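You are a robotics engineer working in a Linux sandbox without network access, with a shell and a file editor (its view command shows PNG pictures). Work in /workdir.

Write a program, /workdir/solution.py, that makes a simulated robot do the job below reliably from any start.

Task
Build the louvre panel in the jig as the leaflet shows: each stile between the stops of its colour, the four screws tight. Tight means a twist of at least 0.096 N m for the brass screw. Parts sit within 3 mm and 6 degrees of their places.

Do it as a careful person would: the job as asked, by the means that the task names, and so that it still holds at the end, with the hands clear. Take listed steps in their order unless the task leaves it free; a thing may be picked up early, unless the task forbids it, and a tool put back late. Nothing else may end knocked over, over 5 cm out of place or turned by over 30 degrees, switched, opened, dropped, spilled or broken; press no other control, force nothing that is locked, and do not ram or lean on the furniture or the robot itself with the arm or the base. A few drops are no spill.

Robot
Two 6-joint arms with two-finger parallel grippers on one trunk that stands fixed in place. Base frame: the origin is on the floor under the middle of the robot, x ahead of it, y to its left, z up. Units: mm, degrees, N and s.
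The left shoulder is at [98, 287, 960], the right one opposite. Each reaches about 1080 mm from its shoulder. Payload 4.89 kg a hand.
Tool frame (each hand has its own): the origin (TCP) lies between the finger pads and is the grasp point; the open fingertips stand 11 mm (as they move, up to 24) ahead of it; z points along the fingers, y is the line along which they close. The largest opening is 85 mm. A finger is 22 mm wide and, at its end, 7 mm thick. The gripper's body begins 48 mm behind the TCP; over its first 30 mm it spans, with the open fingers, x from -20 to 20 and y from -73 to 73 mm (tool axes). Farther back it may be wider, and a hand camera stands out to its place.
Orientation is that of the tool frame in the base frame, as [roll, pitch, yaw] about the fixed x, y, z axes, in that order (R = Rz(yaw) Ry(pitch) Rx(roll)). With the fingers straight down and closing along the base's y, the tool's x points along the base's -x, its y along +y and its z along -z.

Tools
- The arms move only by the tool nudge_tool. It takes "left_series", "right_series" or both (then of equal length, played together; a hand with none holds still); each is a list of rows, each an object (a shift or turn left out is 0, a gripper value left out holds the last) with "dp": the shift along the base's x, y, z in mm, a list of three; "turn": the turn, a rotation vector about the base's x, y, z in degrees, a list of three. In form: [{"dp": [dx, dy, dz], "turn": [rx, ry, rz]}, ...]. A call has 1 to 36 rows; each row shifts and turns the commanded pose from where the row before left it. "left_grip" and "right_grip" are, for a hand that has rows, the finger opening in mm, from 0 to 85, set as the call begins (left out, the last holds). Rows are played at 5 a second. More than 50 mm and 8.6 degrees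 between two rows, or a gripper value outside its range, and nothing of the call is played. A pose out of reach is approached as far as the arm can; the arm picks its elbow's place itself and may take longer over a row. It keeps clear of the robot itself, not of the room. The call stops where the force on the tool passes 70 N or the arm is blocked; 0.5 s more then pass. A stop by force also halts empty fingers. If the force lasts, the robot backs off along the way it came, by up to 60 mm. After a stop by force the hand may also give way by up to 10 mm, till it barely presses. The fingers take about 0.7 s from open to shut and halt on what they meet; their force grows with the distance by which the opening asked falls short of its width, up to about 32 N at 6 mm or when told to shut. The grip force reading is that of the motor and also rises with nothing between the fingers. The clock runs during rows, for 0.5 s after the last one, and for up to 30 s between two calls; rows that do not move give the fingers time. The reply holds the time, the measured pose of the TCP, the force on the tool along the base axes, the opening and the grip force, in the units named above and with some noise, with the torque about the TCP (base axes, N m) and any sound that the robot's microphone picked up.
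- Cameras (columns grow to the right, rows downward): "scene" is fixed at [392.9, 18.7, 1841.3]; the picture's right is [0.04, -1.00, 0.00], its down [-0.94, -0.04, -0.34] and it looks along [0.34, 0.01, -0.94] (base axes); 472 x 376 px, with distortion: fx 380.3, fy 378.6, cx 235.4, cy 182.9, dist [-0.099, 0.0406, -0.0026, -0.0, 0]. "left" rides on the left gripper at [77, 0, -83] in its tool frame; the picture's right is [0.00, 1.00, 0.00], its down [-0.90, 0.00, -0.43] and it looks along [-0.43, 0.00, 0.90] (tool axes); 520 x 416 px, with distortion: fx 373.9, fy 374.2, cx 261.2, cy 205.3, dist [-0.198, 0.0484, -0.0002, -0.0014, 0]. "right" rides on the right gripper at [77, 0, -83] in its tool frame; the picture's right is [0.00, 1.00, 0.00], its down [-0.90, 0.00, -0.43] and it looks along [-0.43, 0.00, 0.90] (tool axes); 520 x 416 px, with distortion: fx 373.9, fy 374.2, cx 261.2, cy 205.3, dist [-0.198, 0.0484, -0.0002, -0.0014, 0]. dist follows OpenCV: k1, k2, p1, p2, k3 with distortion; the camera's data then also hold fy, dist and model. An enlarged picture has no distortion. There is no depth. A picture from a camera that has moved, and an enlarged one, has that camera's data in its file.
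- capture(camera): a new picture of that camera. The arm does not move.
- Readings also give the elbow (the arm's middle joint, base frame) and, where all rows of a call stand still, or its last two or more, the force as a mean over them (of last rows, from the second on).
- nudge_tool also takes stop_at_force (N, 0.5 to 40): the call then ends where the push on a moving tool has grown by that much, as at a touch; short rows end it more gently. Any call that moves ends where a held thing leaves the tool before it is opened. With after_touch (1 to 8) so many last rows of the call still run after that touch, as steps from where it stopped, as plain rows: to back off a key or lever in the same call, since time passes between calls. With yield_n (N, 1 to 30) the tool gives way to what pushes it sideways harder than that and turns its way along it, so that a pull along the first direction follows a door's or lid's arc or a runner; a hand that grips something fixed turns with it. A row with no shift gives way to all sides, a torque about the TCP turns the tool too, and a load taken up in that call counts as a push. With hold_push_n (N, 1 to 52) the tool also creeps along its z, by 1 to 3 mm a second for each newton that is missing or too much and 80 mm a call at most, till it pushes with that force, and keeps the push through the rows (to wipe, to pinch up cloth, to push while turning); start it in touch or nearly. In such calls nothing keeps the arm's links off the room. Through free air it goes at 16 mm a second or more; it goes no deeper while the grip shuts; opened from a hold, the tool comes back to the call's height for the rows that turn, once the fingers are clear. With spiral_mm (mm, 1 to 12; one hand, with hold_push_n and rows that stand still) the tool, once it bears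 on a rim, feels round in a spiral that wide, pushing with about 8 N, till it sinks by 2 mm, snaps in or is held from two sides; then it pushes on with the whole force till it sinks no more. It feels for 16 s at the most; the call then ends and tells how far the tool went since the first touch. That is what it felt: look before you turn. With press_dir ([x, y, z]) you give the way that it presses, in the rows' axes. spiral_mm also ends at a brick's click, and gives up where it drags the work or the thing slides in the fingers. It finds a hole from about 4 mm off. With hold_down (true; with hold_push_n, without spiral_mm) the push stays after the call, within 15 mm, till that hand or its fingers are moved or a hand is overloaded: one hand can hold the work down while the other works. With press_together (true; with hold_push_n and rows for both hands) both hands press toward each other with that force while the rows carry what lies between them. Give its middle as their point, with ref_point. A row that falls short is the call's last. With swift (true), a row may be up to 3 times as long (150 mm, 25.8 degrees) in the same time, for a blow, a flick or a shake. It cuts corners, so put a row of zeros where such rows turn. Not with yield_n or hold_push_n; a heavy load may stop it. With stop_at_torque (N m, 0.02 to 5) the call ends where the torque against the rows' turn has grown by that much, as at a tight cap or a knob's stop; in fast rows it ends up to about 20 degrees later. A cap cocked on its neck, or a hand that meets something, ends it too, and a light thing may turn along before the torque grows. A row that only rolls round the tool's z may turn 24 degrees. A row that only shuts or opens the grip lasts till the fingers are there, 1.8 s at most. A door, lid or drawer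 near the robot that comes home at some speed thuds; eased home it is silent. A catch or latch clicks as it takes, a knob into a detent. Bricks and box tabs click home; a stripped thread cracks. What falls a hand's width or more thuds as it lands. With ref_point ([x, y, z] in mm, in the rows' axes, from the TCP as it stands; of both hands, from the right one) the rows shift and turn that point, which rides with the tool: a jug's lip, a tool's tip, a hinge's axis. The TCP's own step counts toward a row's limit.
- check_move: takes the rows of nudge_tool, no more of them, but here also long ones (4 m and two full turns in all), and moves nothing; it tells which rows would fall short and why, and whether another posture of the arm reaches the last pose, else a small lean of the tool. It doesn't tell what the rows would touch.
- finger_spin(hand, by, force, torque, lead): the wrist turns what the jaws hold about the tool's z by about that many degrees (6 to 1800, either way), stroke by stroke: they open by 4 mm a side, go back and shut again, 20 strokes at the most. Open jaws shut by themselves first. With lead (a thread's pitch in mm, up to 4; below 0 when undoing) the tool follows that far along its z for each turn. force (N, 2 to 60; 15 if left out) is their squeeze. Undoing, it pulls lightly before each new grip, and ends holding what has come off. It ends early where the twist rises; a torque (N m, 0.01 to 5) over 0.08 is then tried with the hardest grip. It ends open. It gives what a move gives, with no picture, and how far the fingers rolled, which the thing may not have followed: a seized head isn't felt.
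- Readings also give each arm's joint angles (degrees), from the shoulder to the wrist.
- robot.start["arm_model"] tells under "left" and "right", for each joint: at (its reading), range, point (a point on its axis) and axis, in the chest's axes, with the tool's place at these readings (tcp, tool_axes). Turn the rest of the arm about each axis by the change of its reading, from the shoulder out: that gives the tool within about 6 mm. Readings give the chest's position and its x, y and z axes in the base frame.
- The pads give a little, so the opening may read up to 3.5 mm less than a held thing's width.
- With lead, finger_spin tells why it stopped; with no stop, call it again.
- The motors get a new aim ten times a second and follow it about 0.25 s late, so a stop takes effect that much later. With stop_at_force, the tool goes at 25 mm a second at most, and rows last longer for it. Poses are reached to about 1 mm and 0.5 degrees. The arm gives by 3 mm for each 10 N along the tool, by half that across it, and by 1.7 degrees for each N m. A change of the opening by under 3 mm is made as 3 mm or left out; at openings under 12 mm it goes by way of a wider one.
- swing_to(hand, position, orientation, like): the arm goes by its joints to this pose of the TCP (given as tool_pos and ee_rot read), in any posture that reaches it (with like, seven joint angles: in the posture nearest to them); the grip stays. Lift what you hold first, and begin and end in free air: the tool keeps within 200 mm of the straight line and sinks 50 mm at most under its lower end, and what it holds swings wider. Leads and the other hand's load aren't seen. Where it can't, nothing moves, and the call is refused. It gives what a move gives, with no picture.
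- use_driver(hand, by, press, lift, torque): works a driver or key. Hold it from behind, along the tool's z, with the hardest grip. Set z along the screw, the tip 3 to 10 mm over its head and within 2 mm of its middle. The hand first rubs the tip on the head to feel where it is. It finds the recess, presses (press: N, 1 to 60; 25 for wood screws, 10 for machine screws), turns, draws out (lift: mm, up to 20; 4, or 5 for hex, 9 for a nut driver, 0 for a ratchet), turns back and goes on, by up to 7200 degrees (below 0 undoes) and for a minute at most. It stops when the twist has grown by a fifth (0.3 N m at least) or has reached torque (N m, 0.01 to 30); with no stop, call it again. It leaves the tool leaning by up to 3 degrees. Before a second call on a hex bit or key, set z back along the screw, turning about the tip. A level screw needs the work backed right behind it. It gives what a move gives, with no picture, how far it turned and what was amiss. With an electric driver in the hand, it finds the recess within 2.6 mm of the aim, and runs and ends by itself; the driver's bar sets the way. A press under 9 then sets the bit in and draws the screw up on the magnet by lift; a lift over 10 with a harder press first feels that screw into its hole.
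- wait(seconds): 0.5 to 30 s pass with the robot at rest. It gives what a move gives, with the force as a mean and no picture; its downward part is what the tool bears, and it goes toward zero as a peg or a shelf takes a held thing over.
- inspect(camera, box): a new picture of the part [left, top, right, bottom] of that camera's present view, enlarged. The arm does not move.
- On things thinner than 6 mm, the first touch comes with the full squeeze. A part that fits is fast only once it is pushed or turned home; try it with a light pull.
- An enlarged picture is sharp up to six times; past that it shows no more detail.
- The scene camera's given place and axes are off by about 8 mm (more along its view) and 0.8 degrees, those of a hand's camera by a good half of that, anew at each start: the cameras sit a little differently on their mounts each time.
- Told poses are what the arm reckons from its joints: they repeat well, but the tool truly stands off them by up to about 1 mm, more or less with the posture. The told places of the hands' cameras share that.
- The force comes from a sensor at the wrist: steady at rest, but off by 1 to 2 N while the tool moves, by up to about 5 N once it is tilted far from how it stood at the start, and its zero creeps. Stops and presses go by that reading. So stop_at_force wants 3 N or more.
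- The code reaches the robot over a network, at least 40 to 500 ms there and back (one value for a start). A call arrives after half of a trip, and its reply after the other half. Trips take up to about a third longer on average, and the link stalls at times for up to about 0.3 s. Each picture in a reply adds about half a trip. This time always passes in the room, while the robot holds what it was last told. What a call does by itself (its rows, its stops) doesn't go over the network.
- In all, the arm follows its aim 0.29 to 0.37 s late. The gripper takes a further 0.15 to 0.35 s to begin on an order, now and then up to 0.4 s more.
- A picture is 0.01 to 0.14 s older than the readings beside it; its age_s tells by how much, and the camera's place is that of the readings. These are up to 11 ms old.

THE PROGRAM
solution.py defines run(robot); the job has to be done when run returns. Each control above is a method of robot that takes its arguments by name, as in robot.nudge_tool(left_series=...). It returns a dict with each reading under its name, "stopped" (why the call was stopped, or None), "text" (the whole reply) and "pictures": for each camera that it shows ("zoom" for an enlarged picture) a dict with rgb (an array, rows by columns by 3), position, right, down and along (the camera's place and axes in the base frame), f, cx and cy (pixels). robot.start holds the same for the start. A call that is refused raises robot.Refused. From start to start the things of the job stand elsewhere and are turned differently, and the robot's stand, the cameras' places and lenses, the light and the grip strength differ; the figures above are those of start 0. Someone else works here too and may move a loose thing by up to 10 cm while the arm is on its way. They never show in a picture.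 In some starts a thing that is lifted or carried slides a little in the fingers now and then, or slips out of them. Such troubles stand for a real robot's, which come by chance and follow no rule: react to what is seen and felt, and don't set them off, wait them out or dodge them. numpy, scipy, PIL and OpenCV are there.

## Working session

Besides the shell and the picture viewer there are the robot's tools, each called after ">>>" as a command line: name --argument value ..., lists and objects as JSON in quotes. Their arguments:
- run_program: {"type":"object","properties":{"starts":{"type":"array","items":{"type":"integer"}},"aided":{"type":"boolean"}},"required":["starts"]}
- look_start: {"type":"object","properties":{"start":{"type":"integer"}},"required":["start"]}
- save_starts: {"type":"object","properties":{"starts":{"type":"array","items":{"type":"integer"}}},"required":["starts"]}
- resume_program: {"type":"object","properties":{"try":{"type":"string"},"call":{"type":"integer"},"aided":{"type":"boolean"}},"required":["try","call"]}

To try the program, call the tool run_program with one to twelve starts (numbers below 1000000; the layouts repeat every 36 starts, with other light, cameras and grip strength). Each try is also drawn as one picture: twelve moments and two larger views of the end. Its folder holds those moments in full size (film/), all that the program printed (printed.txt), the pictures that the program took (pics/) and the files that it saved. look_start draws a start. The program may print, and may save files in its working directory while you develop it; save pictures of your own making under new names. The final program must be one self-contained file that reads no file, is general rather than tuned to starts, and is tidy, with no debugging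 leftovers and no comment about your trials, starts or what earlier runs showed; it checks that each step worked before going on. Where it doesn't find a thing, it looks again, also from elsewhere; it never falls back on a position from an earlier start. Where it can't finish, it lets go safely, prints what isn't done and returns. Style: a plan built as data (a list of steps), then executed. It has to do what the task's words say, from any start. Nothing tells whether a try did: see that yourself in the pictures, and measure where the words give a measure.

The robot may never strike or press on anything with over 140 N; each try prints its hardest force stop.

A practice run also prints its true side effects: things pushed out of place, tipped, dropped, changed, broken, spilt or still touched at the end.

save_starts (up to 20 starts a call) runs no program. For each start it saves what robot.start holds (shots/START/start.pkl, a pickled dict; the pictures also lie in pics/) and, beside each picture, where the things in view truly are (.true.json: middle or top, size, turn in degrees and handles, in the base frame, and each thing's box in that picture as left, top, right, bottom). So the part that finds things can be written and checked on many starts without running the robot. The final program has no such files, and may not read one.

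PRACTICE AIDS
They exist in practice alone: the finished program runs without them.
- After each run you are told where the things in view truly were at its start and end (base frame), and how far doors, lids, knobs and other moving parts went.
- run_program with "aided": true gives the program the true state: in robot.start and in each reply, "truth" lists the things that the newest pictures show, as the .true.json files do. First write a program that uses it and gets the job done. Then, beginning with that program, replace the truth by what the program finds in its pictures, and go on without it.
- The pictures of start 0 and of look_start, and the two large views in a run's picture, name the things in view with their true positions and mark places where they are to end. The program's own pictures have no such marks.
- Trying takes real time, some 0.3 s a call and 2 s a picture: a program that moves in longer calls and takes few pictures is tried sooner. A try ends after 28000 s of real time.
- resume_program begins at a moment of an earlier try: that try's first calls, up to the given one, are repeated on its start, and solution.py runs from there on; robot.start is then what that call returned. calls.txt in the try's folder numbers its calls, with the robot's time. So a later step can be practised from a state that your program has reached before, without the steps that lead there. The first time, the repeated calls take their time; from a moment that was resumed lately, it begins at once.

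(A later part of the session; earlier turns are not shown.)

```bash
cd /workdir && cat src/35* src/40*
```

```text
# ---------------------------------------------------------------- finding things by colour

def ramp(value, low, high):
    return np.clip((value - low) / (high - low), 0, 1)


def tint_from(view, jig):
    """The gains that give the bench in front of the jig its usual colour. The view has none applied."""
    spots = apply(jig, list(itertools.product(range(-152, -134, 3), range(-170, 171, 5), (BENCH - PLATE,))))
    colours = view.sample(view.project(spots[view.sees(spots)])[None])[0]
    r, g, b = np.median(colours[colours.max(1) <= np.percentile(colours.max(1), 30)], 0)
    gains = np.array([0.82 * g / r, 1.0, 0.81 * g / b])
    return gains / gains.min()


def hues(rgb):
    """How much each pixel looks like each of the colours that matter here, from 0 to 1."""
    r, g, b = (rgb[..., k] + 8.0 for k in range(3))
    warm, cool = np.log(r / g), np.log(b / g)
    lit = ramp(np.maximum(np.maximum(r, g), b), 45, 75)
    speck = cv2.morphologyEx(cool + 0.3 * warm, cv2.MORPH_BLACKHAT, np.ones((13, 13), np.uint8))
    red = ramp(warm + cool, 0.15, 0.4) * ramp(warm, 0.2, 0.35) * lit
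    return {"red": red,
            "blue": ramp(cool, 0.15, 0.35) * ramp(warm, 0.1, 0.0) * lit,
            "brown": ramp(warm, 0.25, 0.32) * (1 - red),
            "yellow": ramp(cool, -0.9, -1.2) * ramp(warm, 0.55, 0.4) * lit,
            "green": ramp(warm, -0.03, -0.12) * ramp(cool, 0.12, 0.05),
            "wood": np.maximum(ramp(warm, 0.03, 0.1) * ramp(cool, -0.17, -0.27), ramp(r, 240, 255)),
            "brass": ramp(speck, 0.04, 0.22) * ramp(cool, -0.3, -0.5) * ramp(warm, 0.62, 0.5),
            "white": ramp(np.abs(warm - 0.03), 0.13, 0.07) * ramp(cool, -0.24, -0.17) * ramp(cool, 0.15, 0.08) * lit}


class Relief:
    """The height of the known things' tops, or of the bench, over an area."""

    def __init__(self, things, centre, reach, swell=0.0):
        self.corner, steps = np.array(centre[:2]) - reach, np.arange(0, 2 * reach + 2, 2.0)
        floor = np.stack(np.broadcast_arrays(self.corner[0] + steps[:, None], self.corner[1] + steps, BENCH), -1)
        eye, shares = np.array([*centre[:2], 1e6]), np.ones(len(steps) ** 2)
        for shape, T in things:
            back = inverse(T)
            shares = np.minimum(shares, shape.meets(apply(back, eye), apply(back, floor.reshape(-1, 3))))
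        self.heights = np.float32(eye[2] + shares * (BENCH - eye[2])).reshape(len(steps), -1)
        self.heights = cv2.dilate(self.heights, cv2.getStructuringElement(cv2.MORPH_ELLIPSE, (int(swell) | 1,) * 2))

    def __call__(self, points):
        cells = np.clip(np.round((points[..., :2] - self.corner) / 2), 0, len(self.heights) - 1).astype(int)
        return self.heights[cells[..., 0], cells[..., 1]]


def level_bench(points):
    return np.full(points.shape[:-1], BENCH)


class Plan:
    """Views redrawn from straight above, true to scale for whatever lies so high over the ground."""

    def __init__(self, views, height, centre, half, cell=2.0, others=(), ground=level_bench):
        self.ground, self.cell, self.centre = ground, cell, np.array(centre[:2], float)
        xs, ys = (c + np.arange(-(h // cell), h // cell + 1) * cell for c, h in zip(centre, half))
        spots = np.stack(np.meshgrid(xs, ys), -1)
        self.points = np.dstack([spots, ground(spots) + height])
        layers = []
        for view in views:
            pixels = view.project(self.points)
            seen = view.inside(pixels) & (view.sample(pixels, view.free(others)) > 0.9)
            layers.append((hues(view.sample(pixels)), seen))
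        self.seen = sum(seen.astype(np.float32) for _, seen in layers)
        self.hue = {name: np.float32(sum(maps[name] * seen for maps, seen in layers) / np.maximum(self.seen, 1)) ** 2
                    for name in layers[0][0]}

    def at(self, hue, points):
        cells = np.round((points[..., :2] - self.points[0, 0, :2]) / self.cell).astype(int)
        return self.hue[hue][tuple(np.clip(cells[..., 1 - k], 0, self.seen.shape[k] - 1) for k in (0, 1))]

    def scan(self, pattern, yaws, count, apart=20.0):
        """The best poses on the ground for a pattern of (hue, weight, [(xs, ys), ...]) patches, as (score, pose) pairs."""
        rows, cols = self.seen.shape
        size = int(np.hypot(rows, cols)) | 1
        pad = int(max(np.abs(patches).max() for _, _, patches in pattern) / self.cell) + 2
        size += 2 * pad
        total = sum(max(weight, 0) for _, weight, _ in pattern)
        peaks = []
        for yaw in yaws:
            R = turn(z=yaw)[:2, :2]
            warp = np.c_[R, (np.array([cols, rows]) - 1) / 2 - R @ np.full(2, (size - 1) / 2)]
            sums = {name: cv2.integral(cv2.warpAffine(self.hue[name], warp, (size, size), flags=cv2.WARP_INVERSE_MAP + 1),
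                                       sdepth=cv2.CV_32F) for name in {name for name, _, _ in pattern}}
            score = np.zeros((size - 2 * pad,) * 2, np.float32)
            for name, weight, patches in pattern:
                bounds = np.floor(np.sort(patches) / self.cell + 0.999).astype(int) + pad
                area = np.prod(bounds[..., 1] - bounds[..., 0], 1).sum()
                for xs, ys in bounds:
                    for (x, y), sign in zip(itertools.product(xs, ys), (1, -1, -1, 1)):
                        score += sums[name][y:y + len(score), x:x + len(score)] * (sign * weight / area / total)
            for _ in range(count):
                _, best, _, spot = cv2.minMaxLoc(score)
                xy = self.centre + R @ (np.array(spot) + pad - (size - 1) / 2) * self.cell
                peaks.append((best, xy, yaw))
                cv2.circle(score, spot, int(apart / self.cell), -1.0, -1)
        found = []
        for best, xy, yaw in sorted(peaks, key=lambda peak: -peak[0]):
            if len(found) < count and all(np.linalg.norm(xy - T[:2, 3]) > apart for _, T in found):
                found.append((best, flat(*xy, self.ground(xy), yaw)))
        return found


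def both_ends(xs, ys):
    return [(xs, ys), ((-xs[0], -xs[1]), ys)]


def both_sides(xs, ys):
    return [(xs, ys), (xs, (-ys[0], -ys[1]))]


JIG_PATTERN = [("red", 1, both_sides((-119, -79), (137, 153))), ("blue", 1, both_sides((79, 119), (137, 153))),
               ("red", -0.4, both_sides((-75, -60), (137, 153))), ("blue", -0.4, both_sides((123, 138), (137, 153)))]
LEAFLET_FOOT = [("white", 1, [((3, 14), (-210, 210))]), ("white", -1, [((-14, -3), (-190, 190))]),
                ("white", -0.2, both_sides((3, 14), (212, 240)))]


def fit_jig(view, guess):
    """For a camera that is not calibrated: the share of edges found, the jig's pose, and the camera's offset along its view."""
    fits = []
    for along in range(-24, 25, 6):
        view.pose = view.told @ shift(z=along)
        fit = Fit(JIG, guess, [view], (12, 12, 3, 0.6, 0.6, 3))
        fits.append((fit.share, flat(*fit.pose[:2, 3], PLATE, yaw_of(fit.pose)), along + fit.pose[2, 3] - PLATE))
    return max(fits, key=lambda fit: fit[0])


def find_jig(view, centre):
    peaks = Plan([view], PLATE + 42 - BENCH, centre, (330, 400)).scan(JIG_PATTERN, range(0, 360, 4), 3)
    return max((fit_jig(view, above(T, PLATE - BENCH)) for _, T in peaks), key=lambda fit: fit[0])


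def outline(hue, length, width, rim=8):
    """The pattern of a bar in one colour, with a rim in others."""
    x, y = length / 2, width / 2
    return [(hue, 1, [((-x, x), (-y, y))]), (hue, -0.3, both_ends((x + 3, x + 3 + rim), (-y, y))),
            (hue, -0.5, both_sides((-x, x), (y + 3, y + 3 + rim)))]


def stile_pattern(colour):
    return [(colour, 1, both_ends((105, 133), (-14, 3))), ("brown", 0.3, [((-100, 100), (-14, 14))]),
            ("brown", 0.2, both_ends((105, 135), (6, 14)))]


def lies_clear(shape, T, things):
    """Whether the middle line of a shape at this pose stays outside these things."""
    spine = (shape.low[0] + shape.high[0]) / 2 + np.outer(np.linspace(-0.4, 0.4, 9), [shape.size[0], 0, 0])
    return gaps_to(apply(T, spine)[None], np.zeros(9), things)[0] > 1.0


class Kind:
    """A sort of thing: its shape, how it rests on the bench, and its pattern from above at height top."""

    def __init__(self, shape, rest, pattern, top, slack, period=180, flips=(0,), cell=2.0):
        self.shape, self.rest, self.pattern, self.top = shape, rest, pattern, top
        self.slack, self.period, self.flips, self.cell = slack, period, flips, cell

    def fit(self, guess, views, others):
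        """The best fit near a guess, of those for each way round."""
        fits = [Fit(self.shape, moved(guess, dr=(0, 0, flip)), views, self.slack, others) for flip in self.flips]
        return max(fits, key=lambda fit: fit.share)

    def guesses(self, views, centre, half, count, others=(), ground=level_bench):
        plan = Plan(views, self.top, centre, half, self.cell, others, ground)
        peaks = plan.scan(self.pattern, range(0, self.period, 3 if self.cell > 1 else 15), count, 16.0)
        return [(score, T @ self.rest) for score, T in peaks]

    def search(self, views, centre, half, others, count, hints):
        """Up to so many things of this sort in an area or at the hinted poses, clear of the other things."""
        guesses = self.guesses(views, centre, half, 2 * count + 12)
        guesses = [T for score, T in guesses if score > 0.25 and lies_clear(self.shape, T, others)]
        fits = [self.fit(T, views, others) for T in [*hints, *guesses[:2 * count + 3]]]
        found = []
        for fit in sorted(fits, key=lambda fit: -fit.share - fit.support):
            clear = lies_clear(self.shape, fit.pose, [*others, *((self.shape, T) for T in found)])
            if clear and fit.share > 0.6 and fit.support > 0.45 and len(found) < count:
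                found.append(fit.pose)
        return found


FALLEN_SLACK = np.array([10, 8, 8, 12, 4, 4])
CROSS = [("yellow", 1, [((-17, 17), (-17, 17))]), ("yellow", -0.6, [((-5, 5), (-1, 1)), ((-1, 1), (-5, 5))])]
KINDS = {
    "red stile": Kind(STILE["red"], shift(z=18), stile_pattern("red"), 36, (6, 6, 2, 0.3, 0.3, 3), 360),
    "blue stile": Kind(STILE["blue"], shift(z=18), stile_pattern("blue"), 36, (6, 6, 2, 0.3, 0.3, 3), 360),
    "rail": Kind(RAIL, shift(z=18), outline("brown", 165, 30), 36, (10, 12, 2, 0.3, 0.3, 5)),
    "bead": Kind(BEAD, shift(z=14), outline("brown", 270, 30), 18, (10, 6, 5, 0.5, 2, 3)),
    "slat": Kind(SLAT, shift(z=27), outline("white", 169, 7), 46, (8, 6, 2, 2, 0.5, 3)),
    "comb": Kind(COMB, shift(), outline("wood", 196, 126), 22, (10, 8, 0, 0, 0, 4)),
    "screw block": Kind(SCREW_BLOCK, shift(), outline("wood", 190, 32), 15, (8, 8, 0, 0, 0, 4)),
    "driver": Kind(DRIVER, shift(z=226.5), CROSS, 226.5, (4, 4, 1, 0.5, 0.5, 10), 90, range(0, 180, 18), 1.0),
    "screw": Kind(SCREW, shift(z=3.4) @ turn(y=83), outline("brass", 22, 5, 3), 3, (0, 3, 4, 14, 0, 0), 180, (0, 180), 1.0),
}


def kind_of(name):
    return KINDS[name.rstrip(" 0123456789")]


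def in_comb(T):
    """Whether a slat at this pose stands on edge at the height of the comb's floor."""
    return abs(T[2, 3] - BENCH - 27) < 2.5 and abs(T[2, 0]) < 0.03 and abs(T[2, 1]) < 0.2


def resting_poses(size, things, centre, reach=126):
    """Poses all round a point in which a bar of this size would rest on the things, and points along its middle line."""
    length, width, height = size
    steps, marks = np.arange(-reach, reach + 1, 7.0), np.linspace(-0.47, 0.47, 16) * length
    x, y, yaw = (a.ravel() for a in np.meshgrid(centre[0] + steps, centre[1] + steps, np.radians(np.arange(0, 180, 5))))
    poses = np.tile(np.eye(4), (len(x), 1, 1))
    poses[:, :2, 3], poses[:, :2, 0] = np.c_[x, y], np.c_[np.cos(yaw), np.sin(yaw)]
    ground = Relief(things, centre, reach + length / 2, max(width / 2 - 6, 0))(spread_out(poses, np.outer(marks, (1, 0, 0))))
    grades = (ground[:, None, 8:] - ground[:, :8, None]) / (marks[8:] - marks[:8, None])
    middles = (ground[:, :8, None] - grades * marks[:8, None]).reshape(len(x), -1)
    best = np.arange(len(x)), middles.argmax(1)
    poses[:, :3, :3] = Rotation.from_euler("yz", np.c_[-np.arctan(grades.reshape(len(x), -1)[best]), yaw]).as_matrix()
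    poses[:, 2, 3] = middles[best] + height / 2
    return poses, spread_out(poses, np.outer(marks, (1, 0, 0)))


def find_fallen(shape, hue, views, guess, front, things, alike):
    """The fit of a bar of this hue that lies as guessed or anyhow near there, behind the bench's front edge; else None.

    Things that are alike in hue are known already."""
    fits = [Fit(shape, guess, views, FALLEN_SLACK / 2, things)]
    for R in (np.eye(4), turn(x=90)):
        size = np.abs(shape.size @ R[:3, :3])
        poses, lines = resting_poses(size, things, guess[:3, 3])
        scores = np.where(poses[:, 0, 3] > front, 0, -np.inf)
        for view in views:
            signs = view.free() * (hues(view.rgb)[hue] * (1.1 + 0.9 * view.free(alike)) - 1)
            pixels = view.project(lines).reshape(-1, 37 * 16, 2)
            signs = view.sample(pixels, cv2.GaussianBlur(signs, (0, 0), 1 + size[1] / 5)) * view.inside(pixels)
            scores += signs.reshape(len(poses), -1).sum(1)
        for _ in range(5):
            k = scores.argmax()
            first = max((Fit(shape, poses[k] @ R @ turn(x=roll), views, FALLEN_SLACK, things) for roll in (0, -22, 22)),
                        key=lambda fit: fit.score)
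            fits += [Fit(shape, first.pose @ half, views, FALLEN_SLACK / 2, things) for half in HALF_TURNS]
            note("  fallen", scores[k] / 16 / len(views), poses[k] @ R, first.share, *[fit.score for fit in fits[-4:]])  # dev
            scores[np.linalg.norm(lines - lines[k], axis=2).max(1) < 22] = -np.inf
    best = max(fits, key=lambda fit: (lies_clear(shape, fit.pose, things + alike), fit.score))
    fits += [Fit(shape, best.pose @ shift(x), views, FALLEN_SLACK / 2, things) for x in range(-24, 25, 8)]
    fits = [fit for fit in fits if fit.share > 0.55 and lies_clear(shape, fit.pose, things + alike)]
    return max(fits, key=lambda fit: fit.score, default=None)


def bead_way_round(T, view):
    """A bead's pose, turned end for end if its holes show on the other side."""
    def brightness(y):
        points = apply(T, [(-HOLE_X, y, 4), (HOLE_X, y, 4)])
        return view.sample(view.project(points)[None])[0].sum(1)[view.sees(points)].sum()
    return T if brightness(HOLE_Y) <= brightness(-HOLE_Y) else T @ turn(z=180)


# ---------------------------------------------------------------- reach and clearance

SIDE = {"left": 1, "right": -1}
UPPER_ARM, FOREARM, SIDESTEP, WRIST, HAND = 425.0, 392.0, 134.1, 100.0, 242.1
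JOINT_LOW = np.array([-160, -85, 9, -60, 25, -171])  # the joints' ranges, less a margin


def joint_high(gap):
    """The ranges' other ends. The wider the fingers are open, the sooner they meet the forearm."""
    return np.array([160, 105, 150, 200, 157 - gap / 7, 171])


def shoulder(side):
    return np.array([60.0, 420.0 * SIDE[side], 960.0])


def heading(side, point):
    """The direction in which an arm reaches out to a point."""
    return np.degrees(np.arctan2(*(point[:2] - shoulder(side)[:2])[::-1]))


def joints_for(side, poses):
    """The six joint angles for each tool pose, with the elbow up. Out of reach, the elbow is at zero."""
    m, poses = SIDE[side], np.reshape(poses, (-1, 4, 4))
    z = poses[:, :3, 2]
    wrist = poses[:, :3, 3] - HAND * z - shoulder(side)
    radius = np.maximum(np.hypot(wrist[:, 0], wrist[:, 1]), SIDESTEP)
    bearing = np.arctan2(wrist[:, 1], wrist[:, 0]) + m * np.arcsin(SIDESTEP / radius)
    out, across = arm_plane(bearing)
    axis = np.cross(z, across)
    axis /= np.maximum(np.linalg.norm(axis, axis=1, keepdims=True), 1e-9)
    ahead, up = np.sum((wrist - WRIST * axis) * out, 1), (wrist - WRIST * axis)[:, 2]
    elbow = np.arccos(np.clip((ahead ** 2 + up ** 2 - UPPER_ARM ** 2 - FOREARM ** 2) / (2 * UPPER_ARM * FOREARM), -1, 1))
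    lift = np.arctan2(ahead, up) - np.arctan2(FOREARM * np.sin(elbow), UPPER_ARM + FOREARM * np.cos(elbow))
    dip = np.arctan2(-axis[:, 2], np.sum(axis * out, 1))
    swing = np.pi / 2 + m * np.arcsin(np.clip(np.sum(z * across, 1), -1, 1))
    roll = -m * np.arctan2(np.sum(poses[:, :3, 1] * axis, 1), -np.sum(poses[:, :3, 0] * axis, 1))
    return np.degrees(np.stack([-m * bearing, lift, elbow, lift + elbow - dip, swing, roll], 1))


def sweep_of(change):
    """A measure of how far these changes of the joint angles move the hand."""
    return np.abs(change * [1, 1, 1, 0.5, 0.5, 0.3]).max(-1)


def arm_plane(bearing):
    c, s = np.cos(bearing), np.sin(bearing)
    return np.stack([c, s, 0 * c], 1), np.stack([-s, c, 0 * c], 1)


def arm_at(side, joints):
    """For each set of joint angles, the tool's pose and the middles of balls that cover the arm."""
    m, up = SIDE[side], np.array([0.0, 0.0, 1.0])
    q = np.radians(np.reshape(joints, (-1, 6))).T[:, :, None]
    out, across = arm_plane(-m * q[0, :, 0])
    bend, dip = q[1] + q[2], q[1] + q[2] - q[3]
    elbow = shoulder(side) + UPPER_ARM * (np.sin(q[1]) * out + np.cos(q[1]) * up) - m * 7 * across
    knuckle = elbow + FOREARM * (np.sin(bend) * out + np.cos(bend) * up)
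    axis = np.cos(dip) * out - np.sin(dip) * up
    corner = knuckle - m * (SIDESTEP - 7) * across
    wrist = corner + WRIST * axis
    z = np.sin(q[4]) * np.cross(across, axis) - m * np.cos(q[4]) * across
    x = -np.cos(q[5]) * axis - m * np.sin(q[5]) * np.cross(axis, z)
    poses = np.tile(np.eye(4), (len(z), 1, 1))
    poses[:, :3] = np.stack([x, np.cross(z, x), z, wrist + HAND * z], 2)
    links = [(elbow, knuckle, 17), (knuckle - m * 60 * across, corner, 4), (corner - 20 * axis, wrist, 6)]
    drum = [knuckle + 20 * k * across + (49 if abs(k) == 2 else 46) * (np.cos(a) * out + np.sin(a) * up)
            for k in range(-2, 3) for a in (np.arange(16) + k / 2) * np.pi / 8]
    return poses, np.stack([a + (b - a) * k for a, b, n in links for k in np.linspace(0, 1, n)] + drum, 1)


ARM_RADII = np.r_[62, 60, 58, 56, 56, 50, np.full(6, 42.0), 60, 62, 62, 62, 55, np.full(10, 43.0), np.full(80, 20.0)]


def hand_balls(gap):
    """Balls (x, y, z, radius) that cover the hand at this opening, in the tool frame."""
    tip, half = fingertip(gap), gap / 2
    balls = [(0, 0, z, 44) for z in range(-135, -271, -27)]
    balls += [(28 * np.cos(a), 28 * np.sin(a), -108, 15) for a in np.arange(8) * np.pi / 4]
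    balls += [(-45, 0, -95, 19), (-45, 0, -114, 19), (83, 0, -101, 27), (55, 0, -120, 14)]
    for s in (-1, 1):
        balls += [(x, s * (half + 3.75), tip - 3.75 - 7 * k, 3.75) for x in (-7.25, 0, 7.25) for k in range(5)]
        balls += [(x, s * (half + y), tip - back, 4) for x in (-3, 3) for y, back in ((6, 14), (9, 22), (10, 30))]
        balls += [(x, s * (half + y), tip - 1.5, 1.5) for x in (-9.7, 9.7) for y in (1.3, 5.7)]
        balls += [(0, s * (half + 9), tip - 45, 9)]
        balls += [(x, s * y, z, 8) for x in (-13, 13) for y, z in np.linspace((half + 8, tip - 44.5), (13 + gap / 12, -68), 5)]
        knee, hip = np.array([half + 27, tip - 50]), np.array([53 + 0.14 * gap, -62 - 0.3 * gap])
        balls += [(x, s * y, z, 11) for x in (-5, 5) for y, z in np.linspace(knee, hip, 4)]
        balls += [(0, s * 14, -68, 21), (0, s * 30, -80, 21)]
    return np.array(balls, float)


def gaps_to(points, radii, things, floor=0.0):
    """For each row of balls, the least gap to those boxes of these (shape, pose) pairs that rise above a floor."""
    least = np.full(len(points), 99.0)
    low, high = points.min(1) - radii.max(), points.max(1) + radii.max()
    for shape, T in things:
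        corners = apply(T, list(itertools.product(*zip(shape.low.min(0), shape.high.max(0)))))
        rows = np.all((low < corners.max(0) + 40) & (high > corners.min(0) - 40), 1)
        if rows.any():
            local = apply(inverse(T), points[rows]).astype(np.float32)
            for middle, half in zip(np.float32(shape.high + shape.low) / 2, np.float32(shape.high - shape.low) / 2):
                if T[2] @ (*middle, 1) + np.abs(T[2, :3]) @ half > floor:
                    beyond = np.abs(local - middle) - half
                    gap = np.linalg.norm(np.maximum(beyond, 0), axis=2) + np.minimum(beyond.max(2), 0) - radii
                    least[rows] = np.minimum(least[rows], gap.min(1))
    return least
```

```bash
cd /workdir && cat src/45*
```

```text
# ---------------------------------------------------------------- a hand and its camera

NO_WAY = 100.0  # the price of a pose that the hand cannot take


class Trouble(Exception):
    """Something did not go as planned; the step looks again and tries anew."""


class NoWay(Trouble):
    """A hand finds no free way to a pose, and so has not moved."""


class Hand:
    def __init__(self, robot, side, world):
        self.robot, self.side, self.world = robot, side, world
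        self.other = None
        self.mount = np.eye(4)  # how far the camera is off its told place
        self.tint = np.ones(3)  # the gains that take out its colour cast
        self.jig = None  # the jig's pose as this hand sees it
        self.held = None  # the name of what the hand holds
        self.load = None  # its shape, and its pose in the tool frame
        self.random = np.random.default_rng(0)
        self.read(robot.start)
        self.aim = self.pose  # the commanded pose

    def read(self, reply):
        self.pose = shift(*reply[f"{self.side}_tool_pos"])
        self.pose[:3, :3] = Rotation.from_euler("xyz", reply[f"{self.side}_ee_rot"], degrees=True).as_matrix()
        self.gap = float(reply[f"{self.side}_finger_gap"])
        self.force = np.array(reply.get(f"{self.side}_mean force", reply[f"{self.side}_ft_force"]), float)
        self.torque = np.array(reply[f"{self.side}_torque"], float)
        self.reply = reply

    # ---- moving

    def play(self, poses, grip=None, **options):
        """Runs through these poses, one a row. Tells whether a force stopped it."""
        for first in range(0, len(poses), 36):
            rows = []
            for T in poses[first:first + 36]:
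                dp, dr = difference(self.aim, T)
                rows.append({"dp": dp.tolist(), "turn": dr.tolist()})
                self.aim = T
            if grip is not None:
                options[f"{self.side}_grip"] = float(grip)
            self.read(self.robot.nudge_tool(**{f"{self.side}_series": rows}, **options))
            stopped = self.reply["stopped"]
            if stopped or "hold_push_n" in options or distance(self.aim, self.pose)[0] > 12:
                self.aim = self.pose
            [note("LEANT", key, self.pose) for key in self.reply if "leant" in key]  # dev
            if "left the tool" in str(stopped):
                self.rest(1.0)
            self.mind_load()
            if stopped:
                return True
        return False

    def line(self, goal, step=30.0, **options):
        return self.play(between(self.aim, goal, step, 6.0), **options)

    def feel(self, goal, force, step=4.0, **options):
        """Goes slowly toward the goal. Tells whether it met something."""
        return self.line(goal, step, stop_at_force=force, **options)

    def rest(self, seconds=0.5):
        self.read(self.robot.wait(seconds=seconds))
        self.mind_load()

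    def mind_load(self):
        """Raises Trouble if the fingers have shut on nothing where they held something."""
        if self.held and self.gap < 2.5:
            name, self.world.lost[self.held] = self.held, self.pose @ self.load[1]
            self.held = self.load = None
            raise Trouble(f"the {name} has slipped out of the {self.side} hand")

    def grip(self, opening):
        self.play([self.aim] * 3, opening)

    def release(self, opening):
        self.grip(opening)
        self.held = self.load = None

    def settle(self, goal):
        """The arm takes aims in steps of 1 mm and 0.5 degrees. Goes to the step nearest to the goal."""
        for _ in range(3):
            dp, dr = difference(self.pose, goal)
            dp, dr = np.round(dp) * (np.abs(dp) > 0.62), np.round(2 * dr) / 2 * (np.abs(dr) > 0.32)
            if not dp.any() and not dr.any():
                break
            if self.line(moved(self.aim, dp, dr), 5):
                raise Trouble(f"the {self.side} hand met something")

    def slide(self, dp, force, step=4.0):
        """Goes slowly by whole millimetres. Tells whether it met something."""
        return self.feel(moved(self.aim, np.round(dp)), force, step)

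    # ---- planning

    def balls(self, joints, gap, load):
        poses, arm = arm_at(self.side, joints)
        hand = hand_balls(gap)
        if load is not None:
            hand = np.vstack([hand, np.c_[apply(load[1], load[0].skin), np.zeros(len(load[0].skin))]])
        return (spread_out(poses, hand[:, :3]), hand[:, 3]), (arm, ARM_RADII)

    def room_at(self, joints, gap=None, load=None, skip=(), floor=0.0):
        """The least gap to anything at each set of joint angles; far below zero if out of reach."""
        room, gap = np.full(len(joints), -99.0), self.gap if gap is None else gap
        rows = np.all((joints > JOINT_LOW) & (joints < joint_high(gap)), 1)
        if not rows.any():
            return room
        things = self.world.things(skip)
        if self.other.load and not {"other hand", "other load"} & set(skip):
            things.append((self.other.load[0], self.other.pose @ self.other.load[1]))
        groups = self.balls(joints[rows], gap, load)
        room[rows] = np.min([gaps_to(points, radii, things, floor) for points, radii in groups], 0)
        if "other hand" not in skip:
            theirs = self.other.balls(joints_for(self.other.side, self.other.pose), self.other.gap, None)
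            for (points, radii), (spots, sizes) in itertools.product(groups, theirs):
                big, large = radii > 10, sizes > 10
                apart = np.linalg.norm(points[:, big, None] - spots[:, None, large], axis=3)
                room[rows] = np.minimum(room[rows], (apart - radii[big, None] - sizes[large]).min((1, 2)) - 5)
        return room

    def room(self, poses, gap=None, load=None, skip=(), floor=0.0):
        return self.room_at(joints_for(self.side, poses), gap, load, skip, floor)

    def price(self, poses, gap, skip=(), rise=60.0, floor=0.0):
        """What speaks against each pose: little room at it or above it, or an arm at full stretch."""
        skip = (*skip, "other hand")
        room = np.minimum(*(self.room(shift(z=z) @ poses, gap, None, skip, floor) for z in (0, rise)))
        stretch = np.maximum(25 - joints_for(self.side, poses)[:, 2], 0) / 4
        return stretch + 4 * np.clip(2 - room, 0, 3) + 0.3 * np.clip(8 - room, 0, 6) + NO_WAY * (room < -0.5)

    def route(self, goal, gap):
        """Joint angles along a free way to the goal. If need be, trees of waypoints grow from both ends until they meet."""
        start, end = joints_for(self.side, [self.aim, goal])
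        start = np.clip(start, JOINT_LOW + 0.1, joint_high(gap) - 0.1)
        ends, margin = self.room_at(np.array([start, end]), gap, self.load), 14.0

        def straight(a, b):
            return np.linspace(a, b, int(sweep_of(b - a)) + 2)

        def advance(a, b):
            """The last spot that keeps the margin on the straight way from a to b; b itself if all of them do."""
            way = straight(a, b)
            need = np.min([room - 1 + 1.5 * sweep_of(way - spot) for spot, room in zip((start, end), ends)], 0)
            blocked = self.room_at(way, gap, self.load) < np.minimum(need, margin)
            return way[max(blocked.argmax() - 2, 0)] if blocked.any() else b

        def shortened(stops):
            skip = next((k for k in range(len(stops) - 1, 1, -1) if advance(stops[0], stops[k]) is stops[k]), 1)
            way = straight(stops[0], stops[skip])
            return way if skip == len(stops) - 1 else np.vstack([way, shortened(stops[skip:])])

        if advance(start, end) is end:
            return straight(start, end)
        trees = [[start]], [[end]]
        for attempt in range(300 if ends[1] > -3 else 0):
            wild, margin = min(1.0, attempt / 60), 14.0 if attempt < 120 else 8.0
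            share = self.random.choice([0.0, 0.5, 1.0, self.random.random()])
            base = arm_at(self.side, start + share * (end - start))[0][0]
            lift = [-self.random.uniform(0, 30 + 220 * wild), self.random.normal(0, 90 * wild),
                    self.random.uniform(20, 70 + 130 * wild)]
            via = joints_for(self.side, moved(base, lift, self.random.normal(0, 12 * wild, 3)))[0]
            for tree in trees:
                branch = min(tree, key=lambda stops: sweep_of(via - stops[-1]) + 4 * len(stops))
                tree.append([*branch, advance(branch[-1], via)])
            ahead, behind = trees[0][-1], trees[1][-1][::-1]
            if advance(ahead[-1], behind[0]) is behind[0]:
                return shortened(ahead + behind)
        raise NoWay(f"no free way for the {self.side} hand")

    def travel(self, goal, grip=None):
        """Goes to the goal by a free way, easing in and out."""
        if distance(self.aim, self.pose)[0] > 2.5:
            self.aim = self.pose
        if grip is not None and grip < self.gap - 3:
            self.grip(grip)
        gap = self.gap if grip is None else grip
        if max(distance(self.aim, goal)) < 0.1 and abs(gap - self.gap) < 3:
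            return
        start, joints = self.aim, self.route(goal, gap)
        poses = arm_at(self.side, joints)[0]
        step, angle = (32.0, 6.0) if self.load else (42.0, 7.5)
        moves = np.array([distance(a, b) for a, b in zip(poses, poses[1:])]) / [step, angle]
        narrow = self.room_at(joints[1:], gap, self.load) < 13
        run = np.r_[0, np.cumsum(moves.max(1) * (1 + narrow) + 1e-6)]
        speeds = np.r_[0.35, 0.7, np.ones(max(0, int(np.ceil(run[-1] - 2.1)))), 0.7, 0.35]
        marks = np.cumsum(speeds) * run[-1] / speeds.sum()
        rows = arm_at(self.side, np.stack([np.interp(marks, run, q) for q in joints.T], 1))[0]
        rows = between(self.aim, rows[0], 45, 8) + list(rows[1:-1]) + [goal]
        if self.play(rows, grip) or distance(self.pose, goal)[0] > 5:
            reached = np.argmin([sum(distance(self.pose, T)) for T in rows])
            self.aim, back = self.pose, [start, *rows][reached::-1][:4]
            self.play(between(self.aim, back[0], 30, 6) + back[1:])
            raise Trouble(f"the {self.side} hand was held up on its way")

    def travel_to_any(self, goals, grip=None):
        """Goes to the first of these poses that a free way leads to."""
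        for goal in goals:
            with contextlib.suppress(NoWay):
                return self.travel(goal, grip)
        raise NoWay(f"the {self.side} hand finds no place to go to")

    # ---- looking

    def look(self):
        self.rest()
        return View(self.robot.capture(camera=self.side)["pictures"][self.side], self)

    def lookouts(self, target, far, yaw, tilt, turns):
        """Free tool poses that put the target in the picture's clear part, those nearest the wish first."""
        options, clear = [], unit([0.42 if self.load else 0.0, -0.08, 1])
        for dy, dt, scale in itertools.product(turns, (0, 8, 16, 26, 36, 46, -12, -24, -36), (1.0, 0.85, 1.2, 1.5)):
            camera = turn(z=yaw + dy) @ turn(y=25.48 - tilt - dt) @ FINGERS_DOWN @ LENS
            camera[:3, 3] = target - camera[:3, :3] @ clear * far * scale
            cost = abs((dy + 90) % 180 - 90) / 3 + abs(yaw + dy) / 30 + abs(dt) + 60 * abs(scale - 1)
            options.append((cost + 40 * (dt < 0) + 25 * (dt > 40 or scale > 1.3), camera @ inverse(LENS)))
        poses = np.array([T for _, T in sorted(options, key=lambda option: option[0])])
        return poses[self.room(poses, 85.0, self.load) > 14]

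    def look_at(self, target, far, yaw=0.0, tilt=20.0, turns=(0, -20, 20, -40, 40), grip=85.0, patch=()):
        """A view of the target, in which nothing known hides those points of the patch round it that show from above."""
        points, things = np.reshape(patch, (-1, 3)) + target, self.world.things()
        points = points[~hidden(np.add(target, (0, 0, 1e4)), points, things, 0.0)]
        poses = (T for T in self.lookouts(np.asarray(target, float), far, yaw, tilt, turns)
                 if not hidden((T @ LENS)[:3, 3], points, things, 0.0).any())
        self.travel_to_any(itertools.islice(poses, 0, 25, 5), None if self.load else grip)
        return self.look()


class World:
    """Where the things are, as far as is known."""

    def __init__(self):
        self.shapes, self.poses = {}, {}
        self.lost = {}  # where things were last seen that have fallen or are not found
        self.snags = []  # the tool poses at which a thing could not be taken
        self.put("bench", Shape([], [[(560, 1500), (-900, 900), (BENCH - 50, BENCH)]]), np.eye(4))

    def put(self, name, shape, T):
        self.shapes[name], self.poses[name] = shape, T

    def drop(self, name):
        self.poses.pop(name, None)

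    def refit(self, name, views, slack):
        """Brings a thing's pose up to date. Tells whether it is still about where it was."""
        shape = self.shapes[name]
        fit = Fit(shape, self.poses[name], views, slack, self.things(skip=(name,)))
        note("refit", name, fit.share, fit.support, fit.pose, np.r_[difference(self.poses[name], fit.pose)])  # dev
        brass = shape is SCREW and fit.share > 0.3 and brassiness(views[0], fit.pose, 0) > 0.6  # its edges fade in dim light
        if not brass and (fit.share < 0.55 or (fit.share < 0.8 and fit.support < 0.35)):
            return False
        self.poses[name] = fit.pose
        for floor in (BENCH, PLATE):
            z = floor - shape.low[:, 2].min()
            if abs(fit.pose[2, 3] - z) < 2.5 and tilt_of(fit.pose) < 1.0 and shape.size[2] > 12:
                self.poses[name] = flat(*fit.pose[:2, 3], z, yaw_of(fit.pose))
        if shape is SLAT and in_comb(fit.pose):  # gripped at a slant, a slat would jam in its slot
            top = fit.pose @ upright(fit.pose) @ shift(z=18.7)
            self.poses[name] = flat(*top[:2, 3], BENCH + 27, yaw_of(top))
        return True

    def qualms(self, poses):
        """What speaks against each tool pose for being like one that has failed."""
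        offs = [inverse(snag) @ poses for snag in self.snags]
        return sum(8 * (np.linalg.norm(off[:, :3, 3], axis=1) < 15) * (1 + (np.trace(off, 0, 1, 2) > 3.95)) for off in offs)

    def things(self, skip=()):
        return [(self.shapes[name], T) for name, T in self.poses.items() if name not in skip]

    def on_bench(self):
        """The things whose true shapes are known."""
        return self.things(skip=("bench", "leaflet", "wall", "tools"))
```

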